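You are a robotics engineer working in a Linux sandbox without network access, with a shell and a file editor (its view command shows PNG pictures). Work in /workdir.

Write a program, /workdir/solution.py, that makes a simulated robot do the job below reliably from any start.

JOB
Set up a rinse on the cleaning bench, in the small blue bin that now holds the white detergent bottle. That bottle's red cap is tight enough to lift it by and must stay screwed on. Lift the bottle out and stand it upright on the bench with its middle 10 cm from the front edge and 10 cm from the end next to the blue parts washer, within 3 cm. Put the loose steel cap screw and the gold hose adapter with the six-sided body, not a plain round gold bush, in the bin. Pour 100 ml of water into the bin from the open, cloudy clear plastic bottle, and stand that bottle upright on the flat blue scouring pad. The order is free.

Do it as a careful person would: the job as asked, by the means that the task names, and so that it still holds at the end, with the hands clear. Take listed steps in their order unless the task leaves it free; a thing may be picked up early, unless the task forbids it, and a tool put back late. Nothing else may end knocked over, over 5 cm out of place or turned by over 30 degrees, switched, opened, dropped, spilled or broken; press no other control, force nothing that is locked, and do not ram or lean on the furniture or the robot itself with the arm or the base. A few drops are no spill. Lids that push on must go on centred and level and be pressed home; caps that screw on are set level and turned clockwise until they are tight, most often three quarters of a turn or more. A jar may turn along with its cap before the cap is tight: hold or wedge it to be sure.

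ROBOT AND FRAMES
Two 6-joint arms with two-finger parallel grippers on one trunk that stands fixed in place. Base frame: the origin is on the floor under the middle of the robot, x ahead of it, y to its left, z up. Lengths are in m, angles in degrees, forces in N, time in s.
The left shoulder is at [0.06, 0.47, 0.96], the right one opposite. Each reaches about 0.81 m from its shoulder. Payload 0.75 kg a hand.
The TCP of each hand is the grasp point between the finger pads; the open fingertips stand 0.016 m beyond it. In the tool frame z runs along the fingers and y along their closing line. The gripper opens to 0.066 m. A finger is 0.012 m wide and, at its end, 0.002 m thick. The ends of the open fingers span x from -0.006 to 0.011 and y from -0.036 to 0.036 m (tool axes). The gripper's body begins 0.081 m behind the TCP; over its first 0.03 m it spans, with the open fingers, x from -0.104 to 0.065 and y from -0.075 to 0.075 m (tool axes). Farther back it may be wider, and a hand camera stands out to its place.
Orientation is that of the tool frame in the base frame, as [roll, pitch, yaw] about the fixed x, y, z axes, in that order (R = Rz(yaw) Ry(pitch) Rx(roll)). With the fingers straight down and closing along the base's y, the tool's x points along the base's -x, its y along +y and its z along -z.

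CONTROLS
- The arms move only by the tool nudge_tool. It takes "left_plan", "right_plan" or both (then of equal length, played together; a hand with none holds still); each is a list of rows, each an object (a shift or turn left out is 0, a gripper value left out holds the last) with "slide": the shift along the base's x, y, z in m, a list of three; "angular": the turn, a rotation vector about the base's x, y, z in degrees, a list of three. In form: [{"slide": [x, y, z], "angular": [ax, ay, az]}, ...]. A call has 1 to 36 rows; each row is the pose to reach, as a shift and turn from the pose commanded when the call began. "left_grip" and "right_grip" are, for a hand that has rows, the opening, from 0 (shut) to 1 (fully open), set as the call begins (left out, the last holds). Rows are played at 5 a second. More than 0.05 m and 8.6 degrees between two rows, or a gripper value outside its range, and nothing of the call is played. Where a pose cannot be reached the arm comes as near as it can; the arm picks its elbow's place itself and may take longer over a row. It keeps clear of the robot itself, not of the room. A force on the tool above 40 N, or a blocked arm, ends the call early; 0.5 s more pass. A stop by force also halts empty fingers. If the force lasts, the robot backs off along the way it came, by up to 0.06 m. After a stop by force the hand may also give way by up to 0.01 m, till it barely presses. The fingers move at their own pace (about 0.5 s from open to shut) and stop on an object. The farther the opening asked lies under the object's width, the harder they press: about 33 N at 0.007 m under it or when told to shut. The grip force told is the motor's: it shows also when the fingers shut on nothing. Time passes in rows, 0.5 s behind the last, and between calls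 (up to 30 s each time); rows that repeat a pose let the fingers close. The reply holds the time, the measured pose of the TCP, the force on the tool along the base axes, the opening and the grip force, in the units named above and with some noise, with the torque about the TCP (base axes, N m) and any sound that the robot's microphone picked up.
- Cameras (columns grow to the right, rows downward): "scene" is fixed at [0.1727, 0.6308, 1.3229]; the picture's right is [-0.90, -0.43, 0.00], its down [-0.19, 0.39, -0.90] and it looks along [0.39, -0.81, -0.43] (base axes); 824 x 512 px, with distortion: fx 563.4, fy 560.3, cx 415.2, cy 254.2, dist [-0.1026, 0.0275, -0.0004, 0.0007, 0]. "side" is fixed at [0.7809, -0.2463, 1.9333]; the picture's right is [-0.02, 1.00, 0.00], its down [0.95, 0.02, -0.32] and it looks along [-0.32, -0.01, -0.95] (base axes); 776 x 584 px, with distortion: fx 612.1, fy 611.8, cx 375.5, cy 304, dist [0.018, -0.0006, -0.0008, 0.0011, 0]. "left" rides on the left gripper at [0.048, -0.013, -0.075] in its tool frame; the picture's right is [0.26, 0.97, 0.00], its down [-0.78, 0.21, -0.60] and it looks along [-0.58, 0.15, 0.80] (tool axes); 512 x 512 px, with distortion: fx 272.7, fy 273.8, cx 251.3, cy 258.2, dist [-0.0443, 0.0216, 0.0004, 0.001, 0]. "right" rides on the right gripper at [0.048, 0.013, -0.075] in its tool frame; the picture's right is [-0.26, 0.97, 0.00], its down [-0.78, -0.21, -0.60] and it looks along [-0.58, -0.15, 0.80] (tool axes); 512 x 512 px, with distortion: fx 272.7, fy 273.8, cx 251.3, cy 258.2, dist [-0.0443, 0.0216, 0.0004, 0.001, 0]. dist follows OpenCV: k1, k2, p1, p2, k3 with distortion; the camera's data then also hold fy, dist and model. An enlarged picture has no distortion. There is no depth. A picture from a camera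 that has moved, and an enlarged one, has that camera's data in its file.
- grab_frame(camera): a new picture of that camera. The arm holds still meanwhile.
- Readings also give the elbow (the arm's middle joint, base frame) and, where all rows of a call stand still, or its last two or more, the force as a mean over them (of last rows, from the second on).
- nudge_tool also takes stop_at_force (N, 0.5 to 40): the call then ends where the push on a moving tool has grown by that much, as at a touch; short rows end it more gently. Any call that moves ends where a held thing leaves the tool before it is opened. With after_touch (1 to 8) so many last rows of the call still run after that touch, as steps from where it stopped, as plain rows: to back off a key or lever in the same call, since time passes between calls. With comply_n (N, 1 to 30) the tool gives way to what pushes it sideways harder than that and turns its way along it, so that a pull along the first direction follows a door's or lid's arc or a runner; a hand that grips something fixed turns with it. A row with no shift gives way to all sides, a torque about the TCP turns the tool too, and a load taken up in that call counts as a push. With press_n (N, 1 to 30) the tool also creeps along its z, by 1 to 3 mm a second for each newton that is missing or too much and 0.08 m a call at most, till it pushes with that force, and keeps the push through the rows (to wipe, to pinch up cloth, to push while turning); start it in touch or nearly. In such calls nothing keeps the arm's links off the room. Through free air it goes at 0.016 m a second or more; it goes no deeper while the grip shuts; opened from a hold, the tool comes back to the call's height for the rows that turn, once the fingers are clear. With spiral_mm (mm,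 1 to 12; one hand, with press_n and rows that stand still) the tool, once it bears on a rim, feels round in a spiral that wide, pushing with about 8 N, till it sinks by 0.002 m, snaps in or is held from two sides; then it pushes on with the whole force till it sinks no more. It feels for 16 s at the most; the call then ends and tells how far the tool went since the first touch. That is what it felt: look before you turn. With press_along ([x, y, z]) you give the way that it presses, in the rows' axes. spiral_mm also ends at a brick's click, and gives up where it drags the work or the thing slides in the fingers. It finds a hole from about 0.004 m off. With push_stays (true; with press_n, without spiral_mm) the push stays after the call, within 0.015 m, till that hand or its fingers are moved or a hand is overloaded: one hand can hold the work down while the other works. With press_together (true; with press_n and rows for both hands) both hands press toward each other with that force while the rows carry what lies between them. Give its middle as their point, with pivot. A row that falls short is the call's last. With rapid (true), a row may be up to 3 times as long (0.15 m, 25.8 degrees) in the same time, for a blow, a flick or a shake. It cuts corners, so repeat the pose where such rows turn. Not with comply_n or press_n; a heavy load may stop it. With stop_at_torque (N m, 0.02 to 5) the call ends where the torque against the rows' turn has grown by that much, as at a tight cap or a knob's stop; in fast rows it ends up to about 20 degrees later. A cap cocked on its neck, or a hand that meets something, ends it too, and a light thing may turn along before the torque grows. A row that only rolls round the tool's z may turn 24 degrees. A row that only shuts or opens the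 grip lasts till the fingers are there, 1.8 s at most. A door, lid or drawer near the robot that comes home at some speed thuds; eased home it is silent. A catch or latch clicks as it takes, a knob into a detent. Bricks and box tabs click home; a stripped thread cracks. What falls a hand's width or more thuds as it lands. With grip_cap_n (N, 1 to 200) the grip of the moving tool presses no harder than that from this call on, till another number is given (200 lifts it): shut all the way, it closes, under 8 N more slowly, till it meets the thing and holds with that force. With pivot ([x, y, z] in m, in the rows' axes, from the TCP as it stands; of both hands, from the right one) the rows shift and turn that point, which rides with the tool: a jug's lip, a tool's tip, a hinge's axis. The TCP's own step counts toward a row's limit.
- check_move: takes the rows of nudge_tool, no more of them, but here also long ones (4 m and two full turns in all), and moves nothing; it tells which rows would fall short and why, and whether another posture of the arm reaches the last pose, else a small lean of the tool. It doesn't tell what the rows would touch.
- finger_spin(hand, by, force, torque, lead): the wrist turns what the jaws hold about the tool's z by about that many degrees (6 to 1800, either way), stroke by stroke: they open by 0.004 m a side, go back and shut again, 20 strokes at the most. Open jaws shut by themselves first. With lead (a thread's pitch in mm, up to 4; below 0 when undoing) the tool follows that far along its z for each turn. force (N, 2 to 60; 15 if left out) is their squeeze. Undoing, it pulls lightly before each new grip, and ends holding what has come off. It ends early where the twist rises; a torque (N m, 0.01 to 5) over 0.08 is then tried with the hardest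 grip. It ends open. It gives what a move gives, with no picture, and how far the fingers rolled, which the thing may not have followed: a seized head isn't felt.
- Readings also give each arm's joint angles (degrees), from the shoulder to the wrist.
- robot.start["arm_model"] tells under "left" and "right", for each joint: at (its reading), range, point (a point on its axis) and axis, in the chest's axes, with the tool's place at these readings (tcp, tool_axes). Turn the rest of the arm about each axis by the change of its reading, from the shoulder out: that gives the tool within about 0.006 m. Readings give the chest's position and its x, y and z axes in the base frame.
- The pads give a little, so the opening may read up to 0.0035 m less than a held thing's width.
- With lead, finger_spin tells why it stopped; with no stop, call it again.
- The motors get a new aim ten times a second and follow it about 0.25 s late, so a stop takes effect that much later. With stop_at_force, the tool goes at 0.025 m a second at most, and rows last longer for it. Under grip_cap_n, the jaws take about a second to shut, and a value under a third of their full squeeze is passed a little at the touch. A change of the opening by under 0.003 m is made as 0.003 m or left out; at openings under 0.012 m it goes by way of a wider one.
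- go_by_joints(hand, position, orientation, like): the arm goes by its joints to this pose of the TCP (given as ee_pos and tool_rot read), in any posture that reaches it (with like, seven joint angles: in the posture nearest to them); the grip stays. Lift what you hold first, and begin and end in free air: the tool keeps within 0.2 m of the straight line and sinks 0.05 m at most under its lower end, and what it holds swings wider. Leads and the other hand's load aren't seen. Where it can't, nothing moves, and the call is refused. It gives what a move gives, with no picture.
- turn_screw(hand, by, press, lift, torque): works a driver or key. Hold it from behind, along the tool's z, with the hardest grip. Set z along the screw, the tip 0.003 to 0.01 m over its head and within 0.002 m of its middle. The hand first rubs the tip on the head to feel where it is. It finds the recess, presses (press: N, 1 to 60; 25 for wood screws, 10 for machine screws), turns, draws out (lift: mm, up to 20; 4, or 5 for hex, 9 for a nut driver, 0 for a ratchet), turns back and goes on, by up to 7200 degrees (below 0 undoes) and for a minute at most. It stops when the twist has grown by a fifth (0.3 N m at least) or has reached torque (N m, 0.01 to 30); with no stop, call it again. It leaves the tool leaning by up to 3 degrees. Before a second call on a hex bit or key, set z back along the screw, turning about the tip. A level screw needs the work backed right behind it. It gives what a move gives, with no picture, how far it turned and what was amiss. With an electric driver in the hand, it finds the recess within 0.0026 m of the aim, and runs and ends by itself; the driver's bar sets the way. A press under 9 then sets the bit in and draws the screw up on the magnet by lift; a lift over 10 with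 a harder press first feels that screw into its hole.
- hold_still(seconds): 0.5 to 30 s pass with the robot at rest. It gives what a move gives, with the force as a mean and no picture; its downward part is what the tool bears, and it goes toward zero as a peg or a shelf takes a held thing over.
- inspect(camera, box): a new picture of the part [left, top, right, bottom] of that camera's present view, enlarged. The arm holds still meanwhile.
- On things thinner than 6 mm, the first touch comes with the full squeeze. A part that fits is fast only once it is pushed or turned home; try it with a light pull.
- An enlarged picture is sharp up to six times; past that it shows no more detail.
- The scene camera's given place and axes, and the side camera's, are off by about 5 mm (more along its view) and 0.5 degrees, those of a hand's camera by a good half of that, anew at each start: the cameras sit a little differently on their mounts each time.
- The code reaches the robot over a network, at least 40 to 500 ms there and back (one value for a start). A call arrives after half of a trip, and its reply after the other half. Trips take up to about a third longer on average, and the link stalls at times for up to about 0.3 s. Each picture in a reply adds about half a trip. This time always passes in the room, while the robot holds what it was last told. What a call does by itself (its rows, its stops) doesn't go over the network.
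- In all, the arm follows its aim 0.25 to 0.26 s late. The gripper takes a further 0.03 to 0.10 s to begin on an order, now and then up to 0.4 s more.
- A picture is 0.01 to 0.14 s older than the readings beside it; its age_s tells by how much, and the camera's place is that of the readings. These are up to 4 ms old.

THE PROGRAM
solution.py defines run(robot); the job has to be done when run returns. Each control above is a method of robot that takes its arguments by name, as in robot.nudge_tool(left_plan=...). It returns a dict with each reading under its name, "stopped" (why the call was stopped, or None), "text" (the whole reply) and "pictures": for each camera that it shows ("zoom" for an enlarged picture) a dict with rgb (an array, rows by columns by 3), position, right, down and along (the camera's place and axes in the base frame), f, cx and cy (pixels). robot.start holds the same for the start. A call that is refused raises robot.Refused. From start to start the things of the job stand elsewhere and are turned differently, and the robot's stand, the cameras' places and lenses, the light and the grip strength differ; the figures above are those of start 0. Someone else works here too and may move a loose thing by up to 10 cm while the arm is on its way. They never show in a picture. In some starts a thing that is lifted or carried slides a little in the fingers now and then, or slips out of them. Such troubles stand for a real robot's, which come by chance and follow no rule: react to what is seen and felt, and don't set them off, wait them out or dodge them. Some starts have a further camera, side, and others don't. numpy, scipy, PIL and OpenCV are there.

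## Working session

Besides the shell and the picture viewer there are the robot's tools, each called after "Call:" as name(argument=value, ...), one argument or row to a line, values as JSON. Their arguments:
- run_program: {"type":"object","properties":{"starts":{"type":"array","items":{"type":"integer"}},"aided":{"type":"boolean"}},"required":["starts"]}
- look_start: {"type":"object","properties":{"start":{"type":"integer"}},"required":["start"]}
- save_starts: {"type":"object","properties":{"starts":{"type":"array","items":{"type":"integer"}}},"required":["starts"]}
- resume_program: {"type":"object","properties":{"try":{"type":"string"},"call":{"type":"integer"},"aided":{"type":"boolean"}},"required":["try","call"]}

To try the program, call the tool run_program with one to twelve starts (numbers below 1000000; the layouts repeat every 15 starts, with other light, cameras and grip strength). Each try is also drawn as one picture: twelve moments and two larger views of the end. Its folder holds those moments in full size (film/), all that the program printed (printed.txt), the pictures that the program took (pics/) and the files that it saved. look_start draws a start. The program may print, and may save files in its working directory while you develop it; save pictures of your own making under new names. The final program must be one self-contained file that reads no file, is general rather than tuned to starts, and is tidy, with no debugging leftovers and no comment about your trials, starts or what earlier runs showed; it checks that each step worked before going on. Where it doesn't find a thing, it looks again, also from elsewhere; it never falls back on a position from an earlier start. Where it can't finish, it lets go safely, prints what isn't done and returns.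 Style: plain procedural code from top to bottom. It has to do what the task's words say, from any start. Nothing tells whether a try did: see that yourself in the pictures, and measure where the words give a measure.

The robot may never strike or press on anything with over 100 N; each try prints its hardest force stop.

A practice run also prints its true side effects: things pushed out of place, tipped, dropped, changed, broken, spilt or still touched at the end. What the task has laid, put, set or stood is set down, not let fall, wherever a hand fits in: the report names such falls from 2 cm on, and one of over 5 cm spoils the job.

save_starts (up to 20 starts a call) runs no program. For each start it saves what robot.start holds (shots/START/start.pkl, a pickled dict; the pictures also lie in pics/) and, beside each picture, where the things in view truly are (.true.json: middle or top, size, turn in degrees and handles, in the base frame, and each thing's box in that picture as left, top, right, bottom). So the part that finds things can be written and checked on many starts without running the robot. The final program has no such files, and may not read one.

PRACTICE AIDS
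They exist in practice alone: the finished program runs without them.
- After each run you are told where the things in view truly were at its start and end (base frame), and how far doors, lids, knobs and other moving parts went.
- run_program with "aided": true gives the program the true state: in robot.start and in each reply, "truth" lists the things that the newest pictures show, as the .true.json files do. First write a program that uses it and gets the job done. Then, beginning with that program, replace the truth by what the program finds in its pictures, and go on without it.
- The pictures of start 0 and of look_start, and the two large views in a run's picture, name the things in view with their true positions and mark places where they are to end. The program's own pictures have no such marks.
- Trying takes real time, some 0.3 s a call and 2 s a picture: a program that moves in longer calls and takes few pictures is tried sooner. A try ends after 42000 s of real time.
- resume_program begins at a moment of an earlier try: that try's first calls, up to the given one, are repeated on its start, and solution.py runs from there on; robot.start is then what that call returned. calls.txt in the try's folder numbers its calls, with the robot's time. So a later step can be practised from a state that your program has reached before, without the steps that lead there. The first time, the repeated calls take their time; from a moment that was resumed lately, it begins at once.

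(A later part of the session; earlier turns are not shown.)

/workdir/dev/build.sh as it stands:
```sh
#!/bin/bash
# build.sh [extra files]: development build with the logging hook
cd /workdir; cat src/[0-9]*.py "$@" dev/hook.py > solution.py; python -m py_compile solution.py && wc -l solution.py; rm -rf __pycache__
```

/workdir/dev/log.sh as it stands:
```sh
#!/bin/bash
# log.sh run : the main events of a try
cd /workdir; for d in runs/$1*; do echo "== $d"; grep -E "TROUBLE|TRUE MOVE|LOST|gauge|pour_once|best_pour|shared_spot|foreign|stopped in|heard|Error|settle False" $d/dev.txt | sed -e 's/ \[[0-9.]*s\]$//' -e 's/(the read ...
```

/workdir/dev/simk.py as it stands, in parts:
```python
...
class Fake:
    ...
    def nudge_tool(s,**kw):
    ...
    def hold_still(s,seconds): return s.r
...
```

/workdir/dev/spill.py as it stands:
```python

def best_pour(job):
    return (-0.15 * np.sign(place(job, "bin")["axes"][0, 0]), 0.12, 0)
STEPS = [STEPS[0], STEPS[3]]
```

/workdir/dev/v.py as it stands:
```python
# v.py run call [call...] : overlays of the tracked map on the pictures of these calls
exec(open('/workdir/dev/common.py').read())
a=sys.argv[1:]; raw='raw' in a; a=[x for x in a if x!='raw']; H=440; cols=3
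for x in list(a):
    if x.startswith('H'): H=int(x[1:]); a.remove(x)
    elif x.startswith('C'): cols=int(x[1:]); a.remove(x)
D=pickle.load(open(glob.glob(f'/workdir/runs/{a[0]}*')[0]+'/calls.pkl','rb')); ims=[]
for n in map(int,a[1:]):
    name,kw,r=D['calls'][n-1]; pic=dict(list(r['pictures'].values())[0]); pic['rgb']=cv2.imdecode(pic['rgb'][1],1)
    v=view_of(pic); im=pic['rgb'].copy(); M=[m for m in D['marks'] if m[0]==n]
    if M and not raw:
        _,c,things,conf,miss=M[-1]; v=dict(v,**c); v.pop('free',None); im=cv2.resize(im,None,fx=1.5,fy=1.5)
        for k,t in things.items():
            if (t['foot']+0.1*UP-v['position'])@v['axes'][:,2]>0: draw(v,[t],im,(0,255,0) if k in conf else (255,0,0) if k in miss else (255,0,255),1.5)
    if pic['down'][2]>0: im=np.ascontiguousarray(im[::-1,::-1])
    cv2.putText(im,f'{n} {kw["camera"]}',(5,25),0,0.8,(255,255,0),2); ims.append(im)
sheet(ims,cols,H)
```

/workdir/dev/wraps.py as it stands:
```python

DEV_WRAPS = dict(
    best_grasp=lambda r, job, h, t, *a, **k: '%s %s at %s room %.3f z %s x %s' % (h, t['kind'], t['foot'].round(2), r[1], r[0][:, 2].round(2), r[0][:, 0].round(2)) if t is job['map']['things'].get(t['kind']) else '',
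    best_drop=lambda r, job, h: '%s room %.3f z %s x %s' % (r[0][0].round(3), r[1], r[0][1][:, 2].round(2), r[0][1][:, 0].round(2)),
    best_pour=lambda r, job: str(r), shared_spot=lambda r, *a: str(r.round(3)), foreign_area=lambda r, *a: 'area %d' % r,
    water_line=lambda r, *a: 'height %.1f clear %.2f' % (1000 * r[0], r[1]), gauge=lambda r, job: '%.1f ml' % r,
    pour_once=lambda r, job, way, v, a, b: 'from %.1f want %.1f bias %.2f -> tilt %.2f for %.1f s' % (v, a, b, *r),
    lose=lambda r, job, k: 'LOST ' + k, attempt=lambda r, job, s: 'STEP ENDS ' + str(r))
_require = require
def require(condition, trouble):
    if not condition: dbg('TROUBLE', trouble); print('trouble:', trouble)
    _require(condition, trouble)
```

View /workdir/runs/022_start100/film.png

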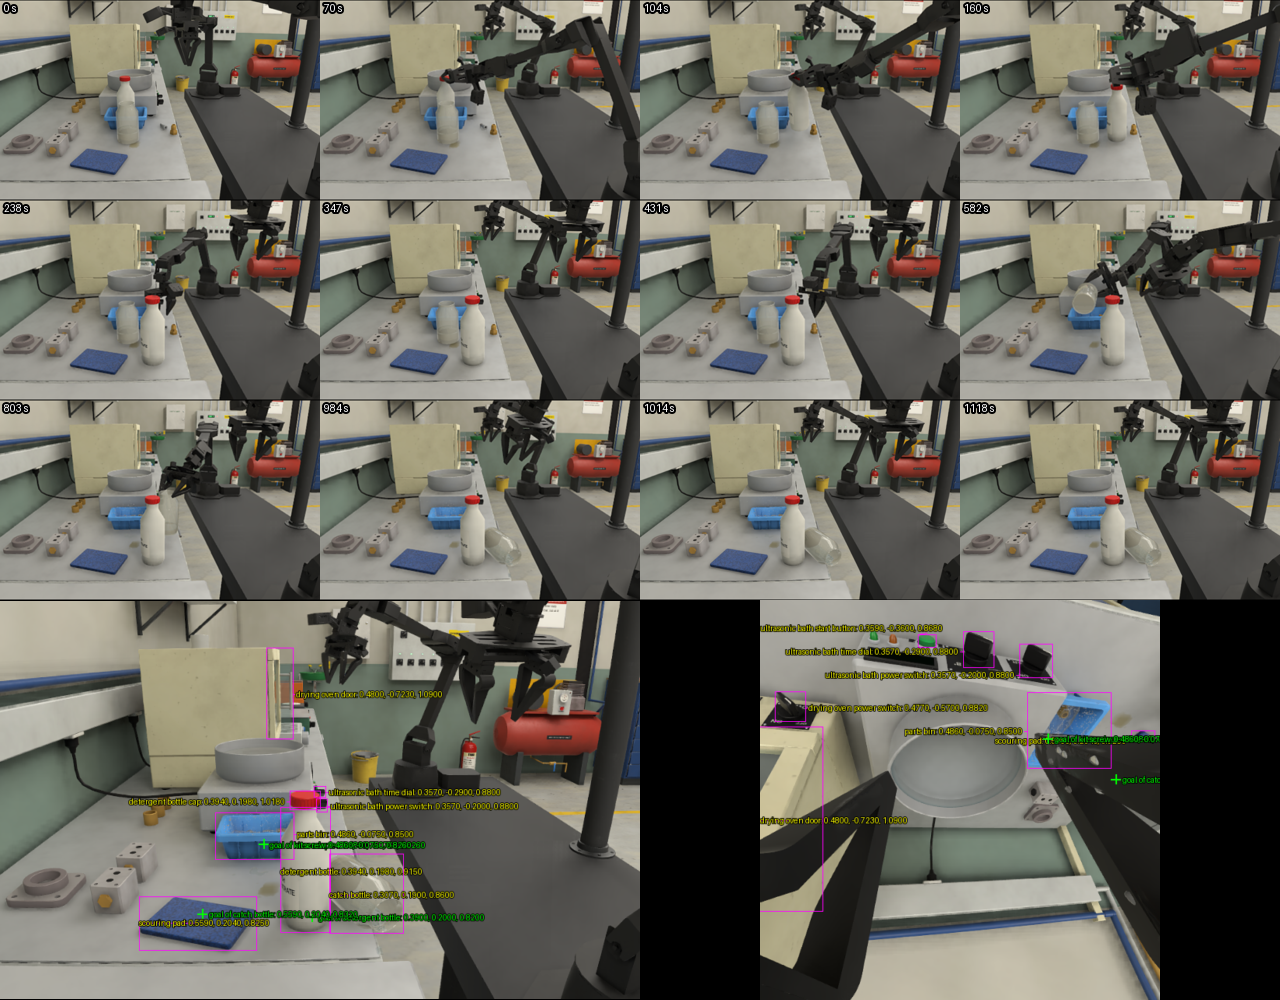

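```bash
cd /workdir; cat > dev/seg.sh <<'E'
#!/bin/bash
# seg.sh run from to
awk -v a=$2 -v b=$3 '$1+0>=a && $1+0<=b' /workdir/runs/$1*/dev.txt | grep -v " true " | sed -e 's/stops so far.*//' -e 's/ \[[0-9.]*s\]$//' -e 's/(the readings.*//' -e 's/  */ /g' | cut -c1-${W:-190}
E
chmod +x dev/seg.sh; dev/seg.sh 022_start100 338 347 | grep -v route; echo ...; dev/seg.sh 022_start100 361 378; python dev/v.py 022_start100 346 370 374 H500
```

```text
338 r nudge 4 t823 [0.3477 0.0838 0.9502] q [ 70 30 85 -61 26 -114] F [-2. -4. -8.] w 0.066 0.0 
339 r nudge 5 t824 [0.3119 0.0508 1.017 ] q [ 72 17 92 -56 30 -119] F [ 6. 19. -3.] w 0.066 0.0 
340 track right det(393,203,0|-62|t0) pad(560,211,-0|163|t0) ben(288,303,-2|0|t0) wat(348,95,-2|40|t0) sup [28, 41, 29, 61] strain -5
341 r nudge 35 t834 [ 0.3068 -0.354 1.1598] q [ 26 -25 97 -1 91 -6] F [ 1. 2. -8.] w 0.066 0.1 
341 best_grasp left water bottle at [0.35 0.1 0.82] room 0.040 z [ 0.85 -0.19 -0.5 ] x [-0.49 0.11 -0.87]
341 best_grasp left water bottle at [0.35 0.1 0.82] room 0.040 z [ 0.85 -0.19 -0.5 ] x [-0.49 0.11 -0.87]
342 l nudge 15 t839 [0.253 0.1078 1.0185] q [ 85 -1 117 -65 61 104] F [ 1. -2. 6.] w 0.066 0.1 
343 l nudge 3 {'left_grip': 1.0} t840 [0.2531 0.1075 1.0182] q [ 85 0 117 -65 61 104] F [-0. -0. 6.] w 0.066 0.1 
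344 track left det(393,203,0|-62|t0) pad(560,211,-0|163|t0) wat(349,96,-3|42|t0) bin(488,-70,0|2|t0) sup [28, 13, 27, 41] strain 8
345 l nudge 4 t843 [0.2843 0.101 1.0105] q [ 80 2 117 -72 57 106] F [-2. -2. 6.] w 0.066 0.0 
345 settle True err [-2.3 -0.8 0.3] [ 0.1 0.1 -0.1]
346 track left det(393,202,0|-62|t0) pad(560,211,-0|163|t0) bin(488,-70,0|2|t0) sup [25, 11, 21] strain 1 MISSED ['water bottle']
346 lose LOST water bottle
346 TROUBLE the water bottle is not to be found
347 l nudge 16 t847 [0.1325 0.2023 1.1402] q [ 76 -24 100 -1 89 -1] F [-1. -1. -9.] w 0.066 0.0 
347 attempt STEP ENDS the water bottle is not to be found
...
361 l nudge 8 t863 [0.1333 0.2024 1.1405] q [ 75 -24 99 -1 89 -1] F [ 1. -2. -10.] w 0.066 0.1 
361 track right pad(560,211,-0|163|t0) ben(289,304,-2|0|t0) bin(488,-70,0|2|t0) sup [20, 26, 29] strain 3
361 track right det(393,202,0|-62|t0) pad(560,211,-0|163|t0) ben(288,304,-2|0|t0) bin(488,-70,0|2|t0) sup [16, 46, 29, 40] strain 2
361 track right pad(560,211,-0|163|t0) ben(288,304,-2|0|t0) bin(488,-70,0|2|t0) sup [24, 24, 43] strain 0
361 track left det(394,203,0|-62|t0) pad(560,211,-0|163|t0) ben(288,305,-2|0|t0) bin(488,-70,0|2|t0) sup [50, 27, 35, 23] strain 7
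361 track left det(394,203,0|-62|t0) pad(560,210,-0|163|t0) ben(288,305,-2|0|t0) bin(488,-70,0|2|t0) sup [50, 5, 15, 27] strain 1
361 track left det(394,203,0|-62|t0) pad(560,210,-0|163|t0) ben(288,304,-2|0|t0) bin(488,-70,0|2|t0) sup [26, 20, 19, 31] strain 4
361 search water bottle views 6 score 1.61 wat(349,97,1|-0|t0)
361 search water bottle views 6 score 0.00 
362 track scene det(394,203,0|-61|t0) pad(560,210,-0|163|t0) bin(488,-70,-0|2|t0) wat(349,96,1|-0|t0) sup [41, 47, 27, 27] strain 1 MISSED ['bench']
362 best_grasp left water bottle at [0.35 0.1 0.82] room 0.041 z [ 0.87 -0.03 -0.5 ] x [-0.5 0.02 -0.87]
362 best_grasp left water bottle at [0.35 0.1 0.82] room 0.041 z [ 0.87 -0.03 -0.5 ] x [-0.5 0.02 -0.87]
362 route left room 0.064 via [[0.18, 0.2, 1.08], [0.23, 0.16, 1.06], [0.25, 0.1, 1.04]]
363 l nudge 17 t873 [0.2531 0.0971 1.0175] q [ 86 7 108 -61 72 106] F [-1. 12. -1.] w 0.066 0.1 
364 l nudge 3 {'left_grip': 1.0} t874 [0.2533 0.0964 1.0179] q [ 86 7 108 -61 72 106] F [-1. 10. -0.] w 0.066 0.0 
365 track left det(394,202,-0|-61|t0) bin(488,-70,-0|2|t0) wat(349,97,1|-0|t0) sup [37, 24, 39] strain -4
366 l nudge 3 t876 [0.2833 0.0898 1.0142] q [ 82 9 107 -66 69 108] F [-2. 10. 2.] w 0.066 0.0 
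366 settle True err [-2.7 -1.2 -1.1] [-0.3 0.1 -0. ]
367 track left det(394,202,-0|-61|t0) pad(560,210,-0|163|t0) bin(488,-70,-0|2|t0) wat(349,97,1|-0|t0) sup [31, 5, 23, 44] strain 1
368 l nudge 3 t878 [0.3127 0.087 0.9974] q [ 78 12 108 -69 64 110] F [ 0. -4. 6.] w 0.066 0.1 
369 l nudge 1 t878 [0.3127 0.0894 0.9916] q [ 78 12 108 -70 63 111] F [-0. -4. 6.] w 0.066 0.0 
369 settle True err [ 0. -0.4 -0.8] [-0.6 -0.2 -0.1]
370 track left det(394,202,-0|-61|t0) bin(488,-70,-0|2|t0) wat(349,97,1|-0|t0) sup [21, 24, 56] strain 1
371 l nudge 3 t880 [0.3423 0.0908 0.964 ] q [ 74 16 109 -73 59 113] F [-2. 5. 2.] w 0.066 0.1 
372 l nudge 1 t881 [0.3422 0.0905 0.9635] q [ 74 16 109 -73 59 113] F [-4. 15. 0.] w 0.066 0.0 
373 l nudge 1 t882 [0.3427 0.0885 0.9652] q [ 74 16 108 -73 59 112] F [-3. 15. 0.] w 0.066 0.0 
373 settle True err [-0.2 -0.1 -0.5] [ 0.5 0.2 -0.1]
374 track left bin(488,-70,-0|2|t0) wat(349,97,1|-0|t0) sup [17, 53] strain 0
374 settle True err [-0.1 -0.3 -0.5] [ 0.5 0.2 -0.1]
375 l nudge 3 {'left_grip': 0.0} t884 [0.3432 0.0881 0.9661] q [ 74 16 108 -73 59 112] F [-3. 14. 1.] w 0.0548 27.0 
376 l nudge 6 t886 [0.3438 0.0859 1.0113] q [ 74 13 102 -67 63 100] F [-1. 3. -0.] w 0.0 21.6 stopped in row 6 (left hand): the held thing left the tool; the commanded pose is now the measur
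376 TROUBLE the left hand has lost its load
376 lose LOST water bottle
377 l nudge 3 {'left_grip': 1.0} t888 [0.3438 0.0859 1.0113] q [ 74 13 102 -67 63 100] F [-1. -0. 1.] w 0.0658 0.0 
377 route left room 0.047 via [[0.29, 0.17, 1.05], [0.22, 0.2, 1.09], [0.13, 0.21, 1.17]]
378 l nudge 16 t893 [0.1301 0.2017 1.1443] q [ 75 -26 101 0 86 -1] F [-1. 0. -9.] w 0.0658 0.0 
378 attempt STEP ENDS the left hand has lost its load
```

View /workdir/dev/m1.png

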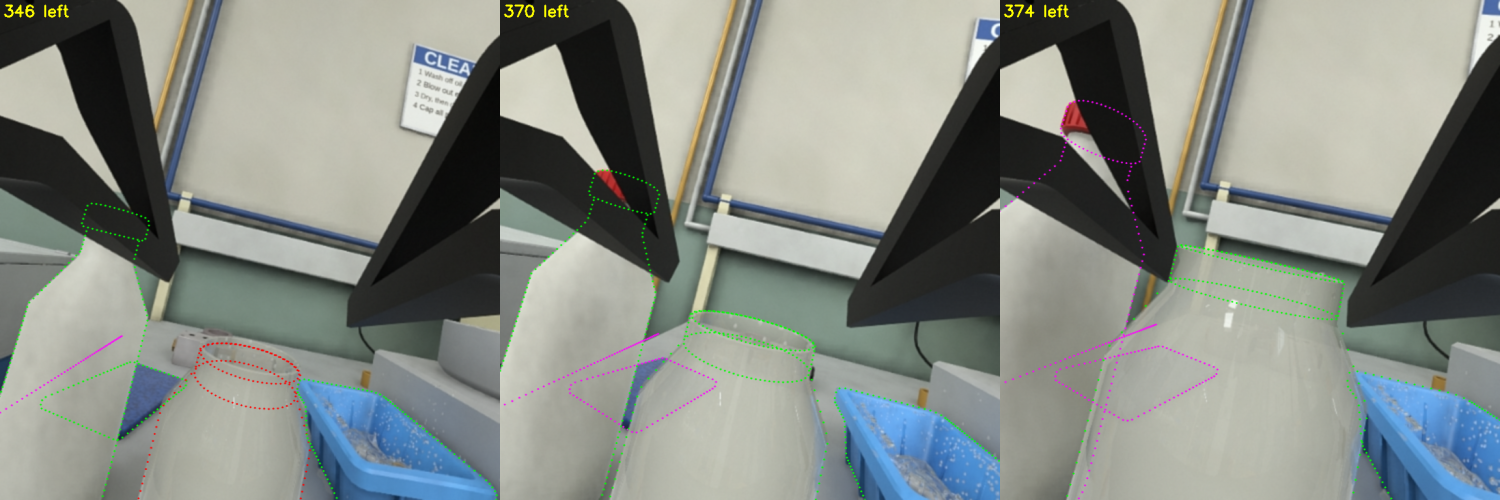

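```bash
cd /workdir; dev/seg.sh 022_start100 173 178 | grep -v route; python - <<'E'
import pickle
C=pickle.load(open('/workdir/runs/022_start100/calls.pkl','rb'))['calls']
for n in (177,376): print(n,C[n-1][2]['text'][:700].replace('\n',' | '))
E
dev/seg.sh 022_start100 392 392 | grep -E "search|scene"
```

```text
173 r nudge 3 t426 [0.312 0.0048 0.8534] q [62 32 85 -1 45 -5] F [ -7. -12. 3.] w 0.0455 0.1 
174 r nudge 1 t427 [0.3151 0.01 0.8535] q [62 33 83 -1 46 -5] F [-10. -19. 1.] w 0.0455 0.0 
174 settle True err [ 0.7 -0.1 -1.3] [-0.4 0.1 -0.1]
175 track right det(394,199,-0|-61|t0) ada(314,19,-0|20|t0) pad(562,209,-0|163|t0) wat(485,61,1|-0|t0) sup [19, 36, 29, 8] strain -14
175 settle True err [ 0.9 -0.1 -1.2] [-0.4 0.1 -0.1]
176 r nudge 3 {'right_grip': 0.0} t429 [0.3153 0.0105 0.8536] q [62 33 83 -1 46 -5] F [ -7. -14. 2.] w 0.0196 27.1 
177 r nudge 6 t431 [ 0.3081 -0.003 0.8927] q [62 28 83 -1 52 -5] F [2. 5. 2.] w 0.0 20.4 stopped in row 6 (right hand): the held thing left the tool; the commanded pose is now the measured o
177 TROUBLE the right hand has lost its load
177 lose LOST adapter
178 r nudge 3 {'right_grip': 0.5242424242424242} t433 [ 0.308 -0.0029 0.8926] q [62 28 83 -1 52 -5] F [0. 2. 0.] w 0.035 0.0 
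177 clock: 431.3 | left_ee_pos: [0.1299, 0.2041, 1.1479] | left_tool_rot: [179.1, 16.8, 103.8] | left_ft_force: [-0.9, 0.1, 0.6] | left_moment: [0.14, 0.04, -0.04] | left_width: 0.066 | left_finger_force: 0.0 | left_joint angles: [75.9, -24.8, 0.0, 99.0, -0.8, 89.0, -0.3] | left_elbow: [0.0431, 0.5391, 1.257] | right_ee_pos: [0.3081, -0.003, 0.8927] | right_tool_rot: [-177.5, 15.8, -111.9] | right_ft_force: [2.1, 5.4, 1.6] | right_moment: [-0.34, 0.12, 0.0] | right_width: 0.0 | right_finger_force: 20.4 | right_joint angles: [62.4, 28.5, 0.0, 83.1, -1.1, 52.5, -4.9] | right_elbow: [0.151, -0.2968, 1.1951] | right joints allow a turn about the tool's z of: [180.0, -170.0] | chest position: [-0.0001, 0.0001, 0.96] | chest axes: [[1.0, 
376 clock: 886.2 | left_ee_pos: [0.3438, 0.0859, 1.0113] | left_tool_rot: [173.4, 59.2, 170.8] | left_ft_force: [-1.2, 3.0, -0.4] | left_moment: [0.03, -0.04, -0.01] | left_width: 0.0 | left_finger_force: 21.6 | left_joint angles: [73.6, 12.6, 0.0, 102.4, -66.9, 62.9, 100.5] | left_elbow: [0.0949, 0.3512, 1.2401] | right_ee_pos: [0.3042, -0.3554, 1.1656] | right_tool_rot: [-178.0, 17.9, -149.2] | right_ft_force: [-2.9, 0.0, -3.6] | right_moment: [-0.01, -0.15, -0.05] | right_width: 0.066 | right_finger_force: 0.1 | right_joint angles: [25.3, -25.5, 0.0, 96.2, -0.3, 91.3, -5.3] | right_elbow: [-0.0081, -0.5019, 1.256] | left joints allow a turn about the tool's z of: [270.0, -70.0] | chest position: [-0.0001, 0.0001, 0.96] | chest ax
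392 search water bottle views 6 score 0.67 wat(709,34,-0|0|t0)
392 search water bottle views 6 score 0.03 wat(547,183,9|-0|t0)
```

```bash
cd /workdir; sed -n '374,381p' runs/022_start100/calls.txt | cut -c1-150; cat > solution.py <<'E'
import pickle, numpy as np
def show(tag, r):
    for t in r.get('truth') or []:
        if t['name'] == 'catch bottle': print(tag, 't', r.get('clock'), t['centre'], t.get('size'), t.get('foot_top_z'))
def run(robot):
    C = pickle.load(open('/workdir/runs/022_start100/calls.pkl', 'rb'))['calls']
    print(robot.start['text'][:120]); show('start', robot.start)
    show('look', robot.grab_frame(camera='left'))
    for n in (377, 378):
        r = robot.nudge_tool(**C[n - 1][1]); show(n, r); show('look', robot.grab_frame(camera='left'))
E
```

```text
374 881.9 s grab_frame
375 883.8 s nudge_tool
376 886.2 s nudge_tool
377 888.2 s nudge_tool
378 892.7 s nudge_tool
379 894.5 s nudge_tool
380 894.6 s grab_frame
381 896.3 s nudge_tool
```

Call:
resume_program(
  try="022_start100",
  call=376,
  aided=true,
)

```text
start 100: the program ran to its end; ended at 893 s after 5 calls; force stops 2, the hardest at 40 N; side effects: catch bottle tipped; spilled 18 ml or g; something was spilt; picture: runs/023_start100/film.png
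truly, at the start (base frame, m): detergent bottle middle [0.5, -0.075, 0.918], turned 90.0 degrees; cleaning bench top top [0.46, 0.1, 0.82], turned -90.0 degrees; hose adapter middle [0.311, 0.016, 0.839], turned -40.0 degrees; parts bin middle [0.5, -0.075, 0.85], turned 90.0 degrees; kit screw middle [0.348, -0.042, 0.829], turned -68.0 degrees; catch bottle middle [0.483, 0.058, 0.891], turned -146.0 degrees; scouring pad middle [0.559, 0.204, 0.825], turned 163.0 degrees; ultrasonic bath power switch middle [0.357, -0.2, 0.88], turned to -0.0 degrees (shut 0.0, open 90.0); detergent bottle cap middle [0.5, -0.075, 1.021], turned 90.0 degrees; ultrasonic bath time dial middle [0.357, -0.29, 0.88], turned to -0.0 degrees (shut 0.0, open 120.0)
truly, at the end (base frame, m): detergent bottle middle [0.394, 0.198, 0.915], turned 103.0 degrees; cleaning bench top top [0.46, 0.1, 0.82], turned -90.0 degrees; hose adapter middle [0.441, -0.082, 0.842], turned -78.0 degrees; parts bin middle [0.486, -0.075, 0.85], turned 91.0 degrees; kit screw middle [0.494, -0.094, 0.832], turned -120.0 degrees; catch bottle middle [0.308, 0.19, 0.86], turned -156.0 degrees; scouring pad middle [0.559, 0.204, 0.825], turned 163.0 degrees; detergent bottle cap middle [0.394, 0.198, 1.018], turned 103.0 degrees; ultrasonic bath time dial middle [0.357, -0.29, 0.88], turned to -0.0 degrees (shut 0.0, open 120.0); ultrasonic bath start button middle [0.359, -0.36, 0.868], slid to -0.0 (shut 0.0, open 0.004); ultrasonic bath power switch middle [0.357, -0.2, 0.88], turned to -0.0 degrees (shut 0.0, open 90.0); drying oven power switch middle [0.477, -0.57, 0.882], turned to -0.0 degrees (shut 0.0, open 90.0); drying oven door middle [0.48, -0.723, 1.09], turned to 0.0 degrees (shut 0.0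, open 105.0)
truly, parts that move: ultrasonic bath power switch turns from 0 (shut) to 90 (open) degrees: -0 at the start, -0 to -0 on the way, -0 at the end; ultrasonic bath time dial turns from 0 (shut) to 120 (open) degrees: -0 at the start, -0 to -0 on the way, -0 at the end; drying oven door turns from 0 (shut) to 105 (open) degrees: 0 at the start, 0 to 0 on the way, 0 at the end; cleaning bench clean rag drawer slides from 0 (shut) to 336 (open) mm: -0 at the start, -0 to -0 on the way, -0 at the end; ultrasonic bath start button slides from 0 (shut) to 4 (open) mm: -0 at the start, -0 to -0 on the way, -0 at the end; drying oven power switch turns from 0 (shut) to 90 (open) degrees: -0 at the start, -0 to -0 on the way, -0 at the end
clock: 886.2
left_ee_pos: [0.3439, 0.0859, 1.0112]
left_tool_rot: [173.4, 59.2, 170.8]
left_ft_force: [-2.0, 4.1, 0.1]
l
start t 886.2 [0.31, 0.191, 0.86] [0.08, 0.079, 0.142] [0.804, 0.916]
look t None [0.309, 0.19, 0.86] [0.08, 0.079, 0.142] [0.804, 0.916]
377 t 888.4 [0.308, 0.19, 0.86] [0.08, 0.079, 0.142] [0.804, 0.915]
look t None [0.308, 0.19, 0.86] [0.08, 0.079, 0.142] [0.804, 0.915]
378 t 892.5 [0.308, 0.19, 0.86] [0.08, 0.079, 0.142] [0.804, 0.915]
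look t None [0.308, 0.19, 0.86] [0.08, 0.079, 0.142] [0.804, 0.915]
```

```bash
cd /workdir; cat > solution.py <<'E'
import pickle, numpy as np
def show(tag, r):
    for t in r.get('truth') or []:
        if t['name'] == 'catch bottle': print(tag, r.get('clock'), t['centre'], t.get('foot_top_z'), r.get('left_width'), r.get('left_finger_force'), r.get('left_ee_pos'), r.get('stopped'))
def run(robot):
    C = pickle.load(open('/workdir/runs/022_start100/calls.pkl', 'rb'))['calls']
    show('start', robot.start)
    show('shut', robot.nudge_tool(**C[374][1], grip_cap_n=10))
    show('lift', robot.nudge_tool(**C[375][1]))
    show('rest', robot.hold_still(seconds=1))
E
```

```text
(no output)
```

Call:
resume_program(
  try="022_start100",
  call=374,
  aided=true,
)

```text
start 100: the program ran to its end; ended at 888 s after 3 calls; force stops 2, the hardest at 40 N; side effects: none; picture: runs/024_start100/film.png
truly, at the start (base frame, m): detergent bottle middle [0.5, -0.075, 0.918], turned 90.0 degrees; cleaning bench top top [0.46, 0.1, 0.82], turned -90.0 degrees; hose adapter middle [0.311, 0.016, 0.839], turned -40.0 degrees; parts bin middle [0.5, -0.075, 0.85], turned 90.0 degrees; kit screw middle [0.348, -0.042, 0.829], turned -68.0 degrees; catch bottle middle [0.483, 0.058, 0.891], turned -146.0 degrees; scouring pad middle [0.559, 0.204, 0.825], turned 163.0 degrees; ultrasonic bath power switch middle [0.357, -0.2, 0.88], turned to -0.0 degrees (shut 0.0, open 90.0); detergent bottle cap middle [0.5, -0.075, 1.021], turned 90.0 degrees; ultrasonic bath time dial middle [0.357, -0.29, 0.88], turned to -0.0 degrees (shut 0.0, open 120.0)
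truly, at the end (base frame, m): detergent bottle middle [0.394, 0.198, 0.915], turned 103.0 degrees; cleaning bench top top [0.46, 0.1, 0.82], turned -90.0 degrees; hose adapter middle [0.441, -0.082, 0.842], turned -78.0 degrees; parts bin middle [0.486, -0.075, 0.85], turned 91.0 degrees; kit screw middle [0.494, -0.094, 0.832], turned -120.0 degrees; catch bottle middle [0.341, 0.092, 0.891], turned -65.0 degrees; scouring pad middle [0.559, 0.204, 0.825], turned 163.0 degrees; detergent bottle cap middle [0.394, 0.198, 1.018], turned 103.0 degrees; ultrasonic bath time dial middle [0.357, -0.29, 0.88], turned to -0.0 degrees (shut 0.0, open 120.0); ultrasonic bath start button middle [0.359, -0.36, 0.868], slid to -0.0 (shut 0.0, open 0.004); ultrasonic bath power switch middle [0.357, -0.2, 0.88], turned to -0.0 degrees (shut 0.0, open 90.0); drying oven power switch middle [0.477, -0.57, 0.882], turned to -0.0 degrees (shut 0.0, open 90.0); oily valve block middle [0.711, 0.14, 0.845], turned -94.0 degrees; oily valve block middle [0.71, 0.031, 0.845], turned -95.0 degrees; drying oven door middle [0.48, -0.723, 1.09], turned to 0.0 degrees (shut 0.0, open 105.0)
truly, parts that move: ultrasonic bath power switch turns from 0 (shut) to 90 (open) degrees: -0 at the start, -0 to -0 on the way, -0 at the end; ultrasonic bath time dial turns from 0 (shut) to 120 (open) degrees: -0 at the start, -0 to -0 on the way, -0 at the end; drying oven door turns from 0 (shut) to 105 (open) degrees: 0 at the start, 0 to 0 on the way, 0 at the end; cleaning bench clean rag drawer slides from 0 (shut) to 336 (open) mm: -0 at the start, -0 to -0 on the way, -0 at the end; ultrasonic bath start button slides from 0 (shut) to 4 (open) mm: -0 at the start, -0 to -0 on the way, -0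 at the end; drying oven power switch turns from 0 (shut) to 90 (open) degrees: -0 at the start, -0 to -0 on the way, -0 at the end
start 881.9 [0.349, 0.092, 0.891] [0.82, 0.962] 0.066 0.2 [0.3428, 0.0885, 0.9651] None
shut 883.9 [0.349, 0.092, 0.891] [0.82, 0.962] 0.0561 8.0 [0.3429, 0.0884, 0.9654] None
lift 886.5 [0.341, 0.092, 0.891] [0.82, 0.962] 0.0367 0.0 [0.3434, 0.0858, 1.0112] stopped in row 6 (left hand): the held thing left the tool; the commanded pose is now the measured one
rest 888.0 [0.341, 0.092, 0.891] [0.82, 0.962] 0.0128 0.1 [0.3438, 0.0856, 1.0117] None
```

```bash
cd /workdir; dev/build.sh dev/wraps.py; uptime; for d in runs/019* runs/02*; do echo "$d $(find $d -type f -printf '%TD %TH:%TM\n' | sort | sed -n '1p;$p' | tr '\n' ' ') $(wc -l < $d/calls.txt)"; done; ls -la --time-style=full-iso dev/spill.py dev/seg.sh old/src_022 old/src_019 -d
```

```text
1652 solution.py
 23:14:47 up 1 day,  5:39,  0 users,  load average: 0.00, 0.00, 0.00
runs/019_start0 01/01/70 00:00 12/30/26 02:57  250
runs/019_start3 01/01/70 00:00 12/30/26 03:09  402
runs/020_start1 01/01/70 00:00 12/30/26 05:16  254
runs/020_start3 01/01/70 00:00 12/30/26 04:50  234
runs/020_start4 01/01/70 00:00 12/30/26 04:40  234
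runs/020_start7 01/01/70 00:00 12/30/26 05:04  230
runs/021_start0 01/01/70 00:00 12/30/26 06:24  148
runs/021_start12 01/01/70 00:00 12/30/26 06:19  138
runs/022_start100 01/01/70 00:00 12/30/26 11:48  522
runs/022_start101 01/01/70 00:00 12/30/26 09:18  230
runs/022_start102 01/01/70 00:00 12/30/26 08:28  277
runs/022_start103 01/01/70 00:00 12/30/26 08:09  230
runs/023_start100 01/01/70 00:00 12/30/26 17:39  381
runs/024_start100 01/01/70 00:00 12/30/26 23:04  377
-rwxr-xr-x 1 agent agent  233 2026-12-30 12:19:53.163030486 +0000 dev/seg.sh
-rw-r--r-- 1 agent agent  121 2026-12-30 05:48:49.466172907 +0000 dev/spill.py
drwxr-xr-x 2 agent agent 4096 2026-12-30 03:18:03.357865650 +0000 old/src_019
drwxr-xr-x 2 agent agent 4096 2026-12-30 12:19:39.591328054 +0000 old/src_022
```

```bash
cd /workdir; dev/seg.sh 022_start100 27 38 | cut -c1-175; echo ...; dev/seg.sh 022_start100 95 101 | cut -c1-175; echo ...;  dev/seg.sh 022_start101 164 168 | cut -c1-175; ls -la --time-style=full-iso runs/022_start102/pics | awk 'NR%24==5{print $7,$9}' | cut -c1-8,19- | tr '\n' ' '
```

```text
27 l nudge 1 t73 [ 0.4988 -0.082 1.0174] q [ 55 38 70 -103 13 -74] F [-12. 12. 6.] w 0.066 0.0 
27 settle True err [ 2. -1.4 -0.7] [-0.2 0.3 -0.2]
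28 l nudge 3 {'left_grip': 0.0} t75 [ 0.4996 -0.0816 1.0178] q [ 55 38 70 -102 13 -75] F [-9. 12. 4.] w 0.0363 26.9 
29 l nudge 10 t78 [ 0.5035 -0.0874 1.0528] q [ 55 38 61 -52 17 -127] F [ 1. -0. -13.] w 0.0363 27.1 
30 l nudge 8 t80 [ 0.5052 -0.0899 1.1086] q [ 55 38 51 -34 24 -146] F [ -5. 7. -14.] w 0.0363 26.9 
31 track left det(506,-66,94|-42|t5) bin(502,-71,0|0|t0) sup [11, 17] strain 2
31 route left room 0.010 via [[0.37, -0.02, 1.15], [0.39, 0.21, 1.06]]
32 l nudge 25 t87 [ 0.499 -0.0874 1.0897] q [ 56 36 55 -37 23 -142] F [-12. 20. -9.] w 0.0363 26.8 stopped in row 4 (left hand): the force on the tool passed its limit at 40 N
32 TROUBLE the left arm was stopped on its way
32 shared_spot [0.377 0.063 0.818]
32 route left room 0.013 via [[0.36, -0.01, 1.17], [0.38, 0.06, 1.06]]
33 l nudge 22 t91 [ 0.4893 -0.0844 1.054 ] q [ 56 36 60 -40 23 -138] F [-12. 21. -7.] w 0.0361 27.0 stopped in row 5 (left hand): the force on the tool passed its limit at 40 
33 TROUBLE the left arm was stopped on its way
33 shared_spot [0.377 0.063 0.818]
33 route left room -0.011 via [[0.43, -0.07, 1.14], [0.38, 0.06, 1.06]]
34 l nudge 23 t98 [0.38 0.0483 1.0624] q [ 58 3 115 -130 17 -44] F [ 9. -17. -5.] w 0.0363 26.3 
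35 track left det(376,64,48|-43|t2) ada(311,19,-0|20|t0) sup [15, 21] strain -7
36 track left det(376,65,48|-43|t2) ada(311,19,-0|20|t0) sup [13, 22] strain -4
37 l nudge 3 t104 [0.3762 0.0557 1.0552] q [ 58 3 119 -142 22 -30] F [ 5. -7. -0.] w 0.0363 26.8 
38 track left det(372,63,42|-43|t1) ada(311,19,-0|20|t0) sup [15, 23] strain -7
...
95 r nudge 3 {'right_grip': 0.0} t244 [ 0.3502 -0.0427 0.8371] q [ 56 41 70 -2 70 -64] F [3. 4. 8.] w 0.0106 27.2 
96 r nudge 7 t246 [ 0.3461 -0.0486 0.8708] q [ 56 40 66 -1 79 -64] F [ -2. -1. -10.] w 0.0106 26.7 
97 r nudge 4 t247 [ 0.3477 -0.0455 0.8991] q [ 56 39 62 -1 84 -64] F [-1. -2. -9.] w 0.0106 27.3 
98 track right scr(345,-44,61|-64|t3) sup [8] strain -8
98 best_drop [ 0.521 -0.075 0.847] room 0.002 z [ 0.33 0.07 -0.94] x [-0.28 -0.94 -0.17]
98 route right room 0.016 via [[0.34, -0.05, 0.91], [0.34, -0.05, 0.93], [0.34, -0.06, 0.94], [0.39, -0.07, 0.94], [0.44, -0.07, 0.94], [0.49, -0.08, 0.94]]
99 r nudge 15 t259 [ 0.4908 -0.0895 0.9649] q [ 45 37 55 -11 75 -30] F [-20. -19. -5.] w 0.0106 27.0 
100 track right sup [] strain 0 MISSED ['bin', 'water bottle']
100 search bin views 1 score 0.14 bin(434,-73,0|2|t0)
100 lose LOST bin
100 TROUBLE the bin is not to be found
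100 shared_spot [ 0.349 -0.044 0.818]
100 route right room 0.012 via [[0.41, -0.11, 0.98], [0.33, -0.13, 0.99], [0.26, -0.14, 1.01], [0.29, -0.12, 0.96], [0.32, -0.08, 0.92], [0.35, -0.04, 0.88]]
101 r nudge 27 t277 [ 0.3508 -0.0501 0.8943] q [ 56 37 66 -1 80 -36] F [-14. -21. -4.] w 0.0106 27.3 
...
164 track right det(392,102,1|38|t0) bin(498,-172,0|-1|t0) pad(592,59,0|87|t0) ben(289,201,-3|-0|t0) wat(347,-8,-3|2|t0) sup [33, 22, 37, 14, 54] strain 2
164 route right room 0.051 via [[0.28, -0.18, 1.04], [0.27, -0.29, 1.09], [0.3, -0.36, 1.17]]
165 r nudge 30 t408 [ 0.3118 -0.3511 1.1648] q [ 25 -25 97 0 89 -1] F [ -0. 2. -10.] w 0.066 0.1 
165 best_grasp left water bottle at [ 0.35 -0.01 0.82] room 0.027 z [ 0.81 -0.45 -0.37] x [-0.33 0.18 -0.93]
165 best_grasp left water bottle at [ 0.35 -0.01 0.82] room 0.027 z [ 0.81 -0.45 -0.37] x [-0.33 0.18 -0.93]
165 route left room 0.057 via [[0.21, 0.19, 1.1], [0.26, 0.14, 1.07], [0.26, 0.04, 1.03]]
166 l nudge 16 t413 [0.2562 0.0395 1.0354] q [ 85 4 116 -88 51 118] F [-1. 10. 1.] w 0.066 0.0 
167 l nudge 3 {'left_grip': 1.0} t414 [0.256 0.0384 1.0349] q [ 85 5 116 -88 51 118] F [-1. 10. 2.] w 0.066 0.1 
168 track left det(392,102,1|38|t0) bin(498,-172,0|-1|t0) pad(593,58,0|87|t0) sup [27, 16, 19] strain 3
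168 lose LOST water bottle
168 TROUBLE the water bottle is not to be found
168 route left room 0.058 via [[0.26, 0.14, 1.07], [0.21, 0.19, 1.11], [0.13, 0.21, 1.17]]
00:00:00 000_left.png 00:00:00 027_right.png 00:00:00 068_right.png 00:00:00 098_right.png 00:00:00 152_right.png 00:00:00 193_left.png 00:00:00 229_left.png 00:00:00 265_left.png 00:00:00 299_left.png 
```

```bash
cd /workdir; W=100 dev/log.sh 022_start10[123] | grep -E "==|gauge|pour_once" | sed 's/pour_once//' ; dev/seg.sh 022_start100 273 290 | grep -vE "route|water_line" | cut -c1-150
```

```text
== runs/022_start101
125 gauge 154.2 ml
131  from 154.2 want 40.0 bias 0.00 -> tilt 87.68 for 4.3 s
136 gauge 90.7 ml
142  from 90.7 want 25.5 bias 1.63 -> tilt 90.13 for 4.1 s
147 gauge 57.2 ml
== runs/022_start102
168 gauge 189.2 ml
174  from 189.2 want 40.0 bias 0.00 -> tilt 83.99 for 5.5 s
179 gauge 148.3 ml
185  from 148.3 want 40.0 bias -0.17 -> tilt 87.12 for 6.9 s
190 gauge 101.2 ml
196  from 101.2 want 12.0 bias 0.22 -> tilt 87.38 for 8.3 s
201 gauge 93.9 ml
207  from 93.9 want 4.7 bias -0.38 -> tilt 87.34 for 10.8 s
212 gauge 91.2 ml
== runs/022_start103
130 gauge 150.2 ml
136  from 150.2 want 40.0 bias 0.00 -> tilt 87.95 for 4.3 s
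141 gauge 110.7 ml
147  from 110.7 want 40.0 bias -0.32 -> tilt 92.32 for 3.9 s
152 gauge 69.0 ml
158  from 69.0 want 13.2 bias -0.49 -> tilt 93.34 for 3.1 s
163 gauge 52.6 ml
273 r hold_ 0 t648 [ 0.4867 -0.0537 0.9867] q [ 51 22 102 -123 26 47] F [ 6. 8. -4.] w 0.0543 24.7 
273 pour_once from 98.9 want 18.6 bias -0.63 -> tilt 89.18 for 9.3 s
274 r nudge 24 t653 [ 0.4782 -0.0311 1.0749] q [ 60 28 65 -57 60 -107] F [-11. -22. -7.] w 0.0543 24.4 
275 r nudge 8 t655 [ 0.4751 -0.0338 1.0565] q [ 62 32 63 -61 66 -104] F [-11. -24. -8.] w 0.0543 25.0 
276 r hold_ 0 t658 [ 0.4751 -0.0333 1.057 ] q [ 62 32 63 -61 66 -104] F [ -9. -19. -5.] w 0.0543 24.0 
277 track left det(393,202,-0|-62|t0) pad(560,209,-0|163|t0) ben(288,303,-2|0|t0) wat(478,-27,96|-2|t0) bin(489,-71,0|1|t0) sup [30, 24, 7, 32, 32] st
278 gauge 78.0 ml
279 r nudge 19 t663 [ 0.4828 -0.043 0.981 ] q [ 54 24 89 -62 30 -32] F [13. 20. -4.] w 0.0543 24.8 
280 track left det(393,202,-0|-62|t0) pad(560,209,-0|163|t0) ben(288,303,-2|0|t0) wat(478,84,99|-8|t64) bin(489,-71,0|1|t0) sup [30, 24, 7, 41, 27] st
281 track right det(392,203,-0|-62|t0) ben(289,303,-2|0|t0) wat(476,86,101|-8|t65) bin(488,-71,0|1|t0) sup [32, 6, 48, 17] strain 5
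282 r nudge 7 t666 [ 0.4865 -0.0472 0.9911] q [ 53 22 94 -85 25 -3] F [12. 18. -6.] w 0.0543 24.7 
283 r nudge 13 t670 [ 0.4859 -0.0523 0.9852] q [ 51 22 102 -122 25 46] F [11. 14. -4.] w 0.0543 24.9 
284 r hold_ 0 t680 [ 0.4856 -0.054 0.9858] q [ 51 22 102 -122 25 46] F [ 6. 8. -5.] w 0.0543 25.0 
284 pour_once from 78.0 want 5.6 bias -0.49 -> tilt 89.04 for 12.7 s
285 r nudge 24 t686 [ 0.4781 -0.0301 1.0751] q [ 60 29 65 -57 60 -108] F [-11. -23. -7.] w 0.0543 24.4 
286 r nudge 8 t688 [ 0.4725 -0.0343 1.0571] q [ 62 32 64 -61 67 -104] F [-11. -23. -6.] w 0.0543 24.3 
287 r hold_ 0 t690 [ 0.4726 -0.0339 1.0576] q [ 62 32 64 -61 67 -104] F [ -9. -20. -6.] w 0.0543 24.7 
288 track left det(392,203,-0|-62|t0) pad(560,209,-0|163|t0) ben(289,303,-2|0|t0) wat(477,-28,95|-2|t0) bin(488,-71,0|1|t0) sup [30, 24, 7, 33, 33] st
289 gauge 78.9 ml
290 r nudge 19 t696 [ 0.4822 -0.0421 0.9812] q [ 54 24 88 -61 31 -34] F [14. 20. -4.] w 0.0543 24.6 
```

```bash
cd /workdir; python dev/v.py 022_start100 100 31 H420; cp dev/m1.png /tmp/a.png; python dev/v.py 022_start101 168 H420; python - <<'E'
import cv2,numpy as np
cv2.imwrite('/workdir/dev/m1.png',np.hstack([cv2.imread('/tmp/a.png'),cv2.imread('/workdir/dev/m1.png')]))
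E
dev/seg.sh 022_start100 101 140 | grep -E "track|search" | grep -o "^[0-9]* \|bin([^)]*)" | tr '\n' ' ' | cut -c1-900; echo; dev/seg.sh 022_start100 33 80 | grep -E "track|search" | grep -o "^[0-9]* \|bin([^)]*)\|MISSED.*" | tr '\n' ' '
```

```text
102  103  105  107  109  117  133  133  bin(488,-71,-0|1|t0) 133  133  bin(488,-70,-0|1|t0) 133  bin(489,-70,-0|1|t0) 133  bin(489,-70,-0|1|t0) 133  bin(489,-70,0|1|t0) 133  bin(488,-70,0|1|t0) 134  bin(488,-71,0|1|t0) 137  bin(489,-71,-0|1|t0) 140  bin(489,-71,-0|1|t0) 

35  36  38  40  42  44  52  MISSED ['bin'] 52  bin(487,-70,0|2|t0) 56  bin(502,-72,0|0|t0) 58  MISSED ['bin'] 58  bin(489,-73,0|-178|t0) 60  MISSED ['bin'] 60  bin(489,-73,0|2|t0) 62  MISSED ['bin'] 62  bin(487,-73,0|2|t0) 66  68  bin(500,-72,0|0|t0) 69  bin(500,-72,0|0|t0) 71  bin(500,-72,0|0|t0) 73  bin(500,-72,0|0|t0) 75  bin(500,-72,0|0|t0) 
```

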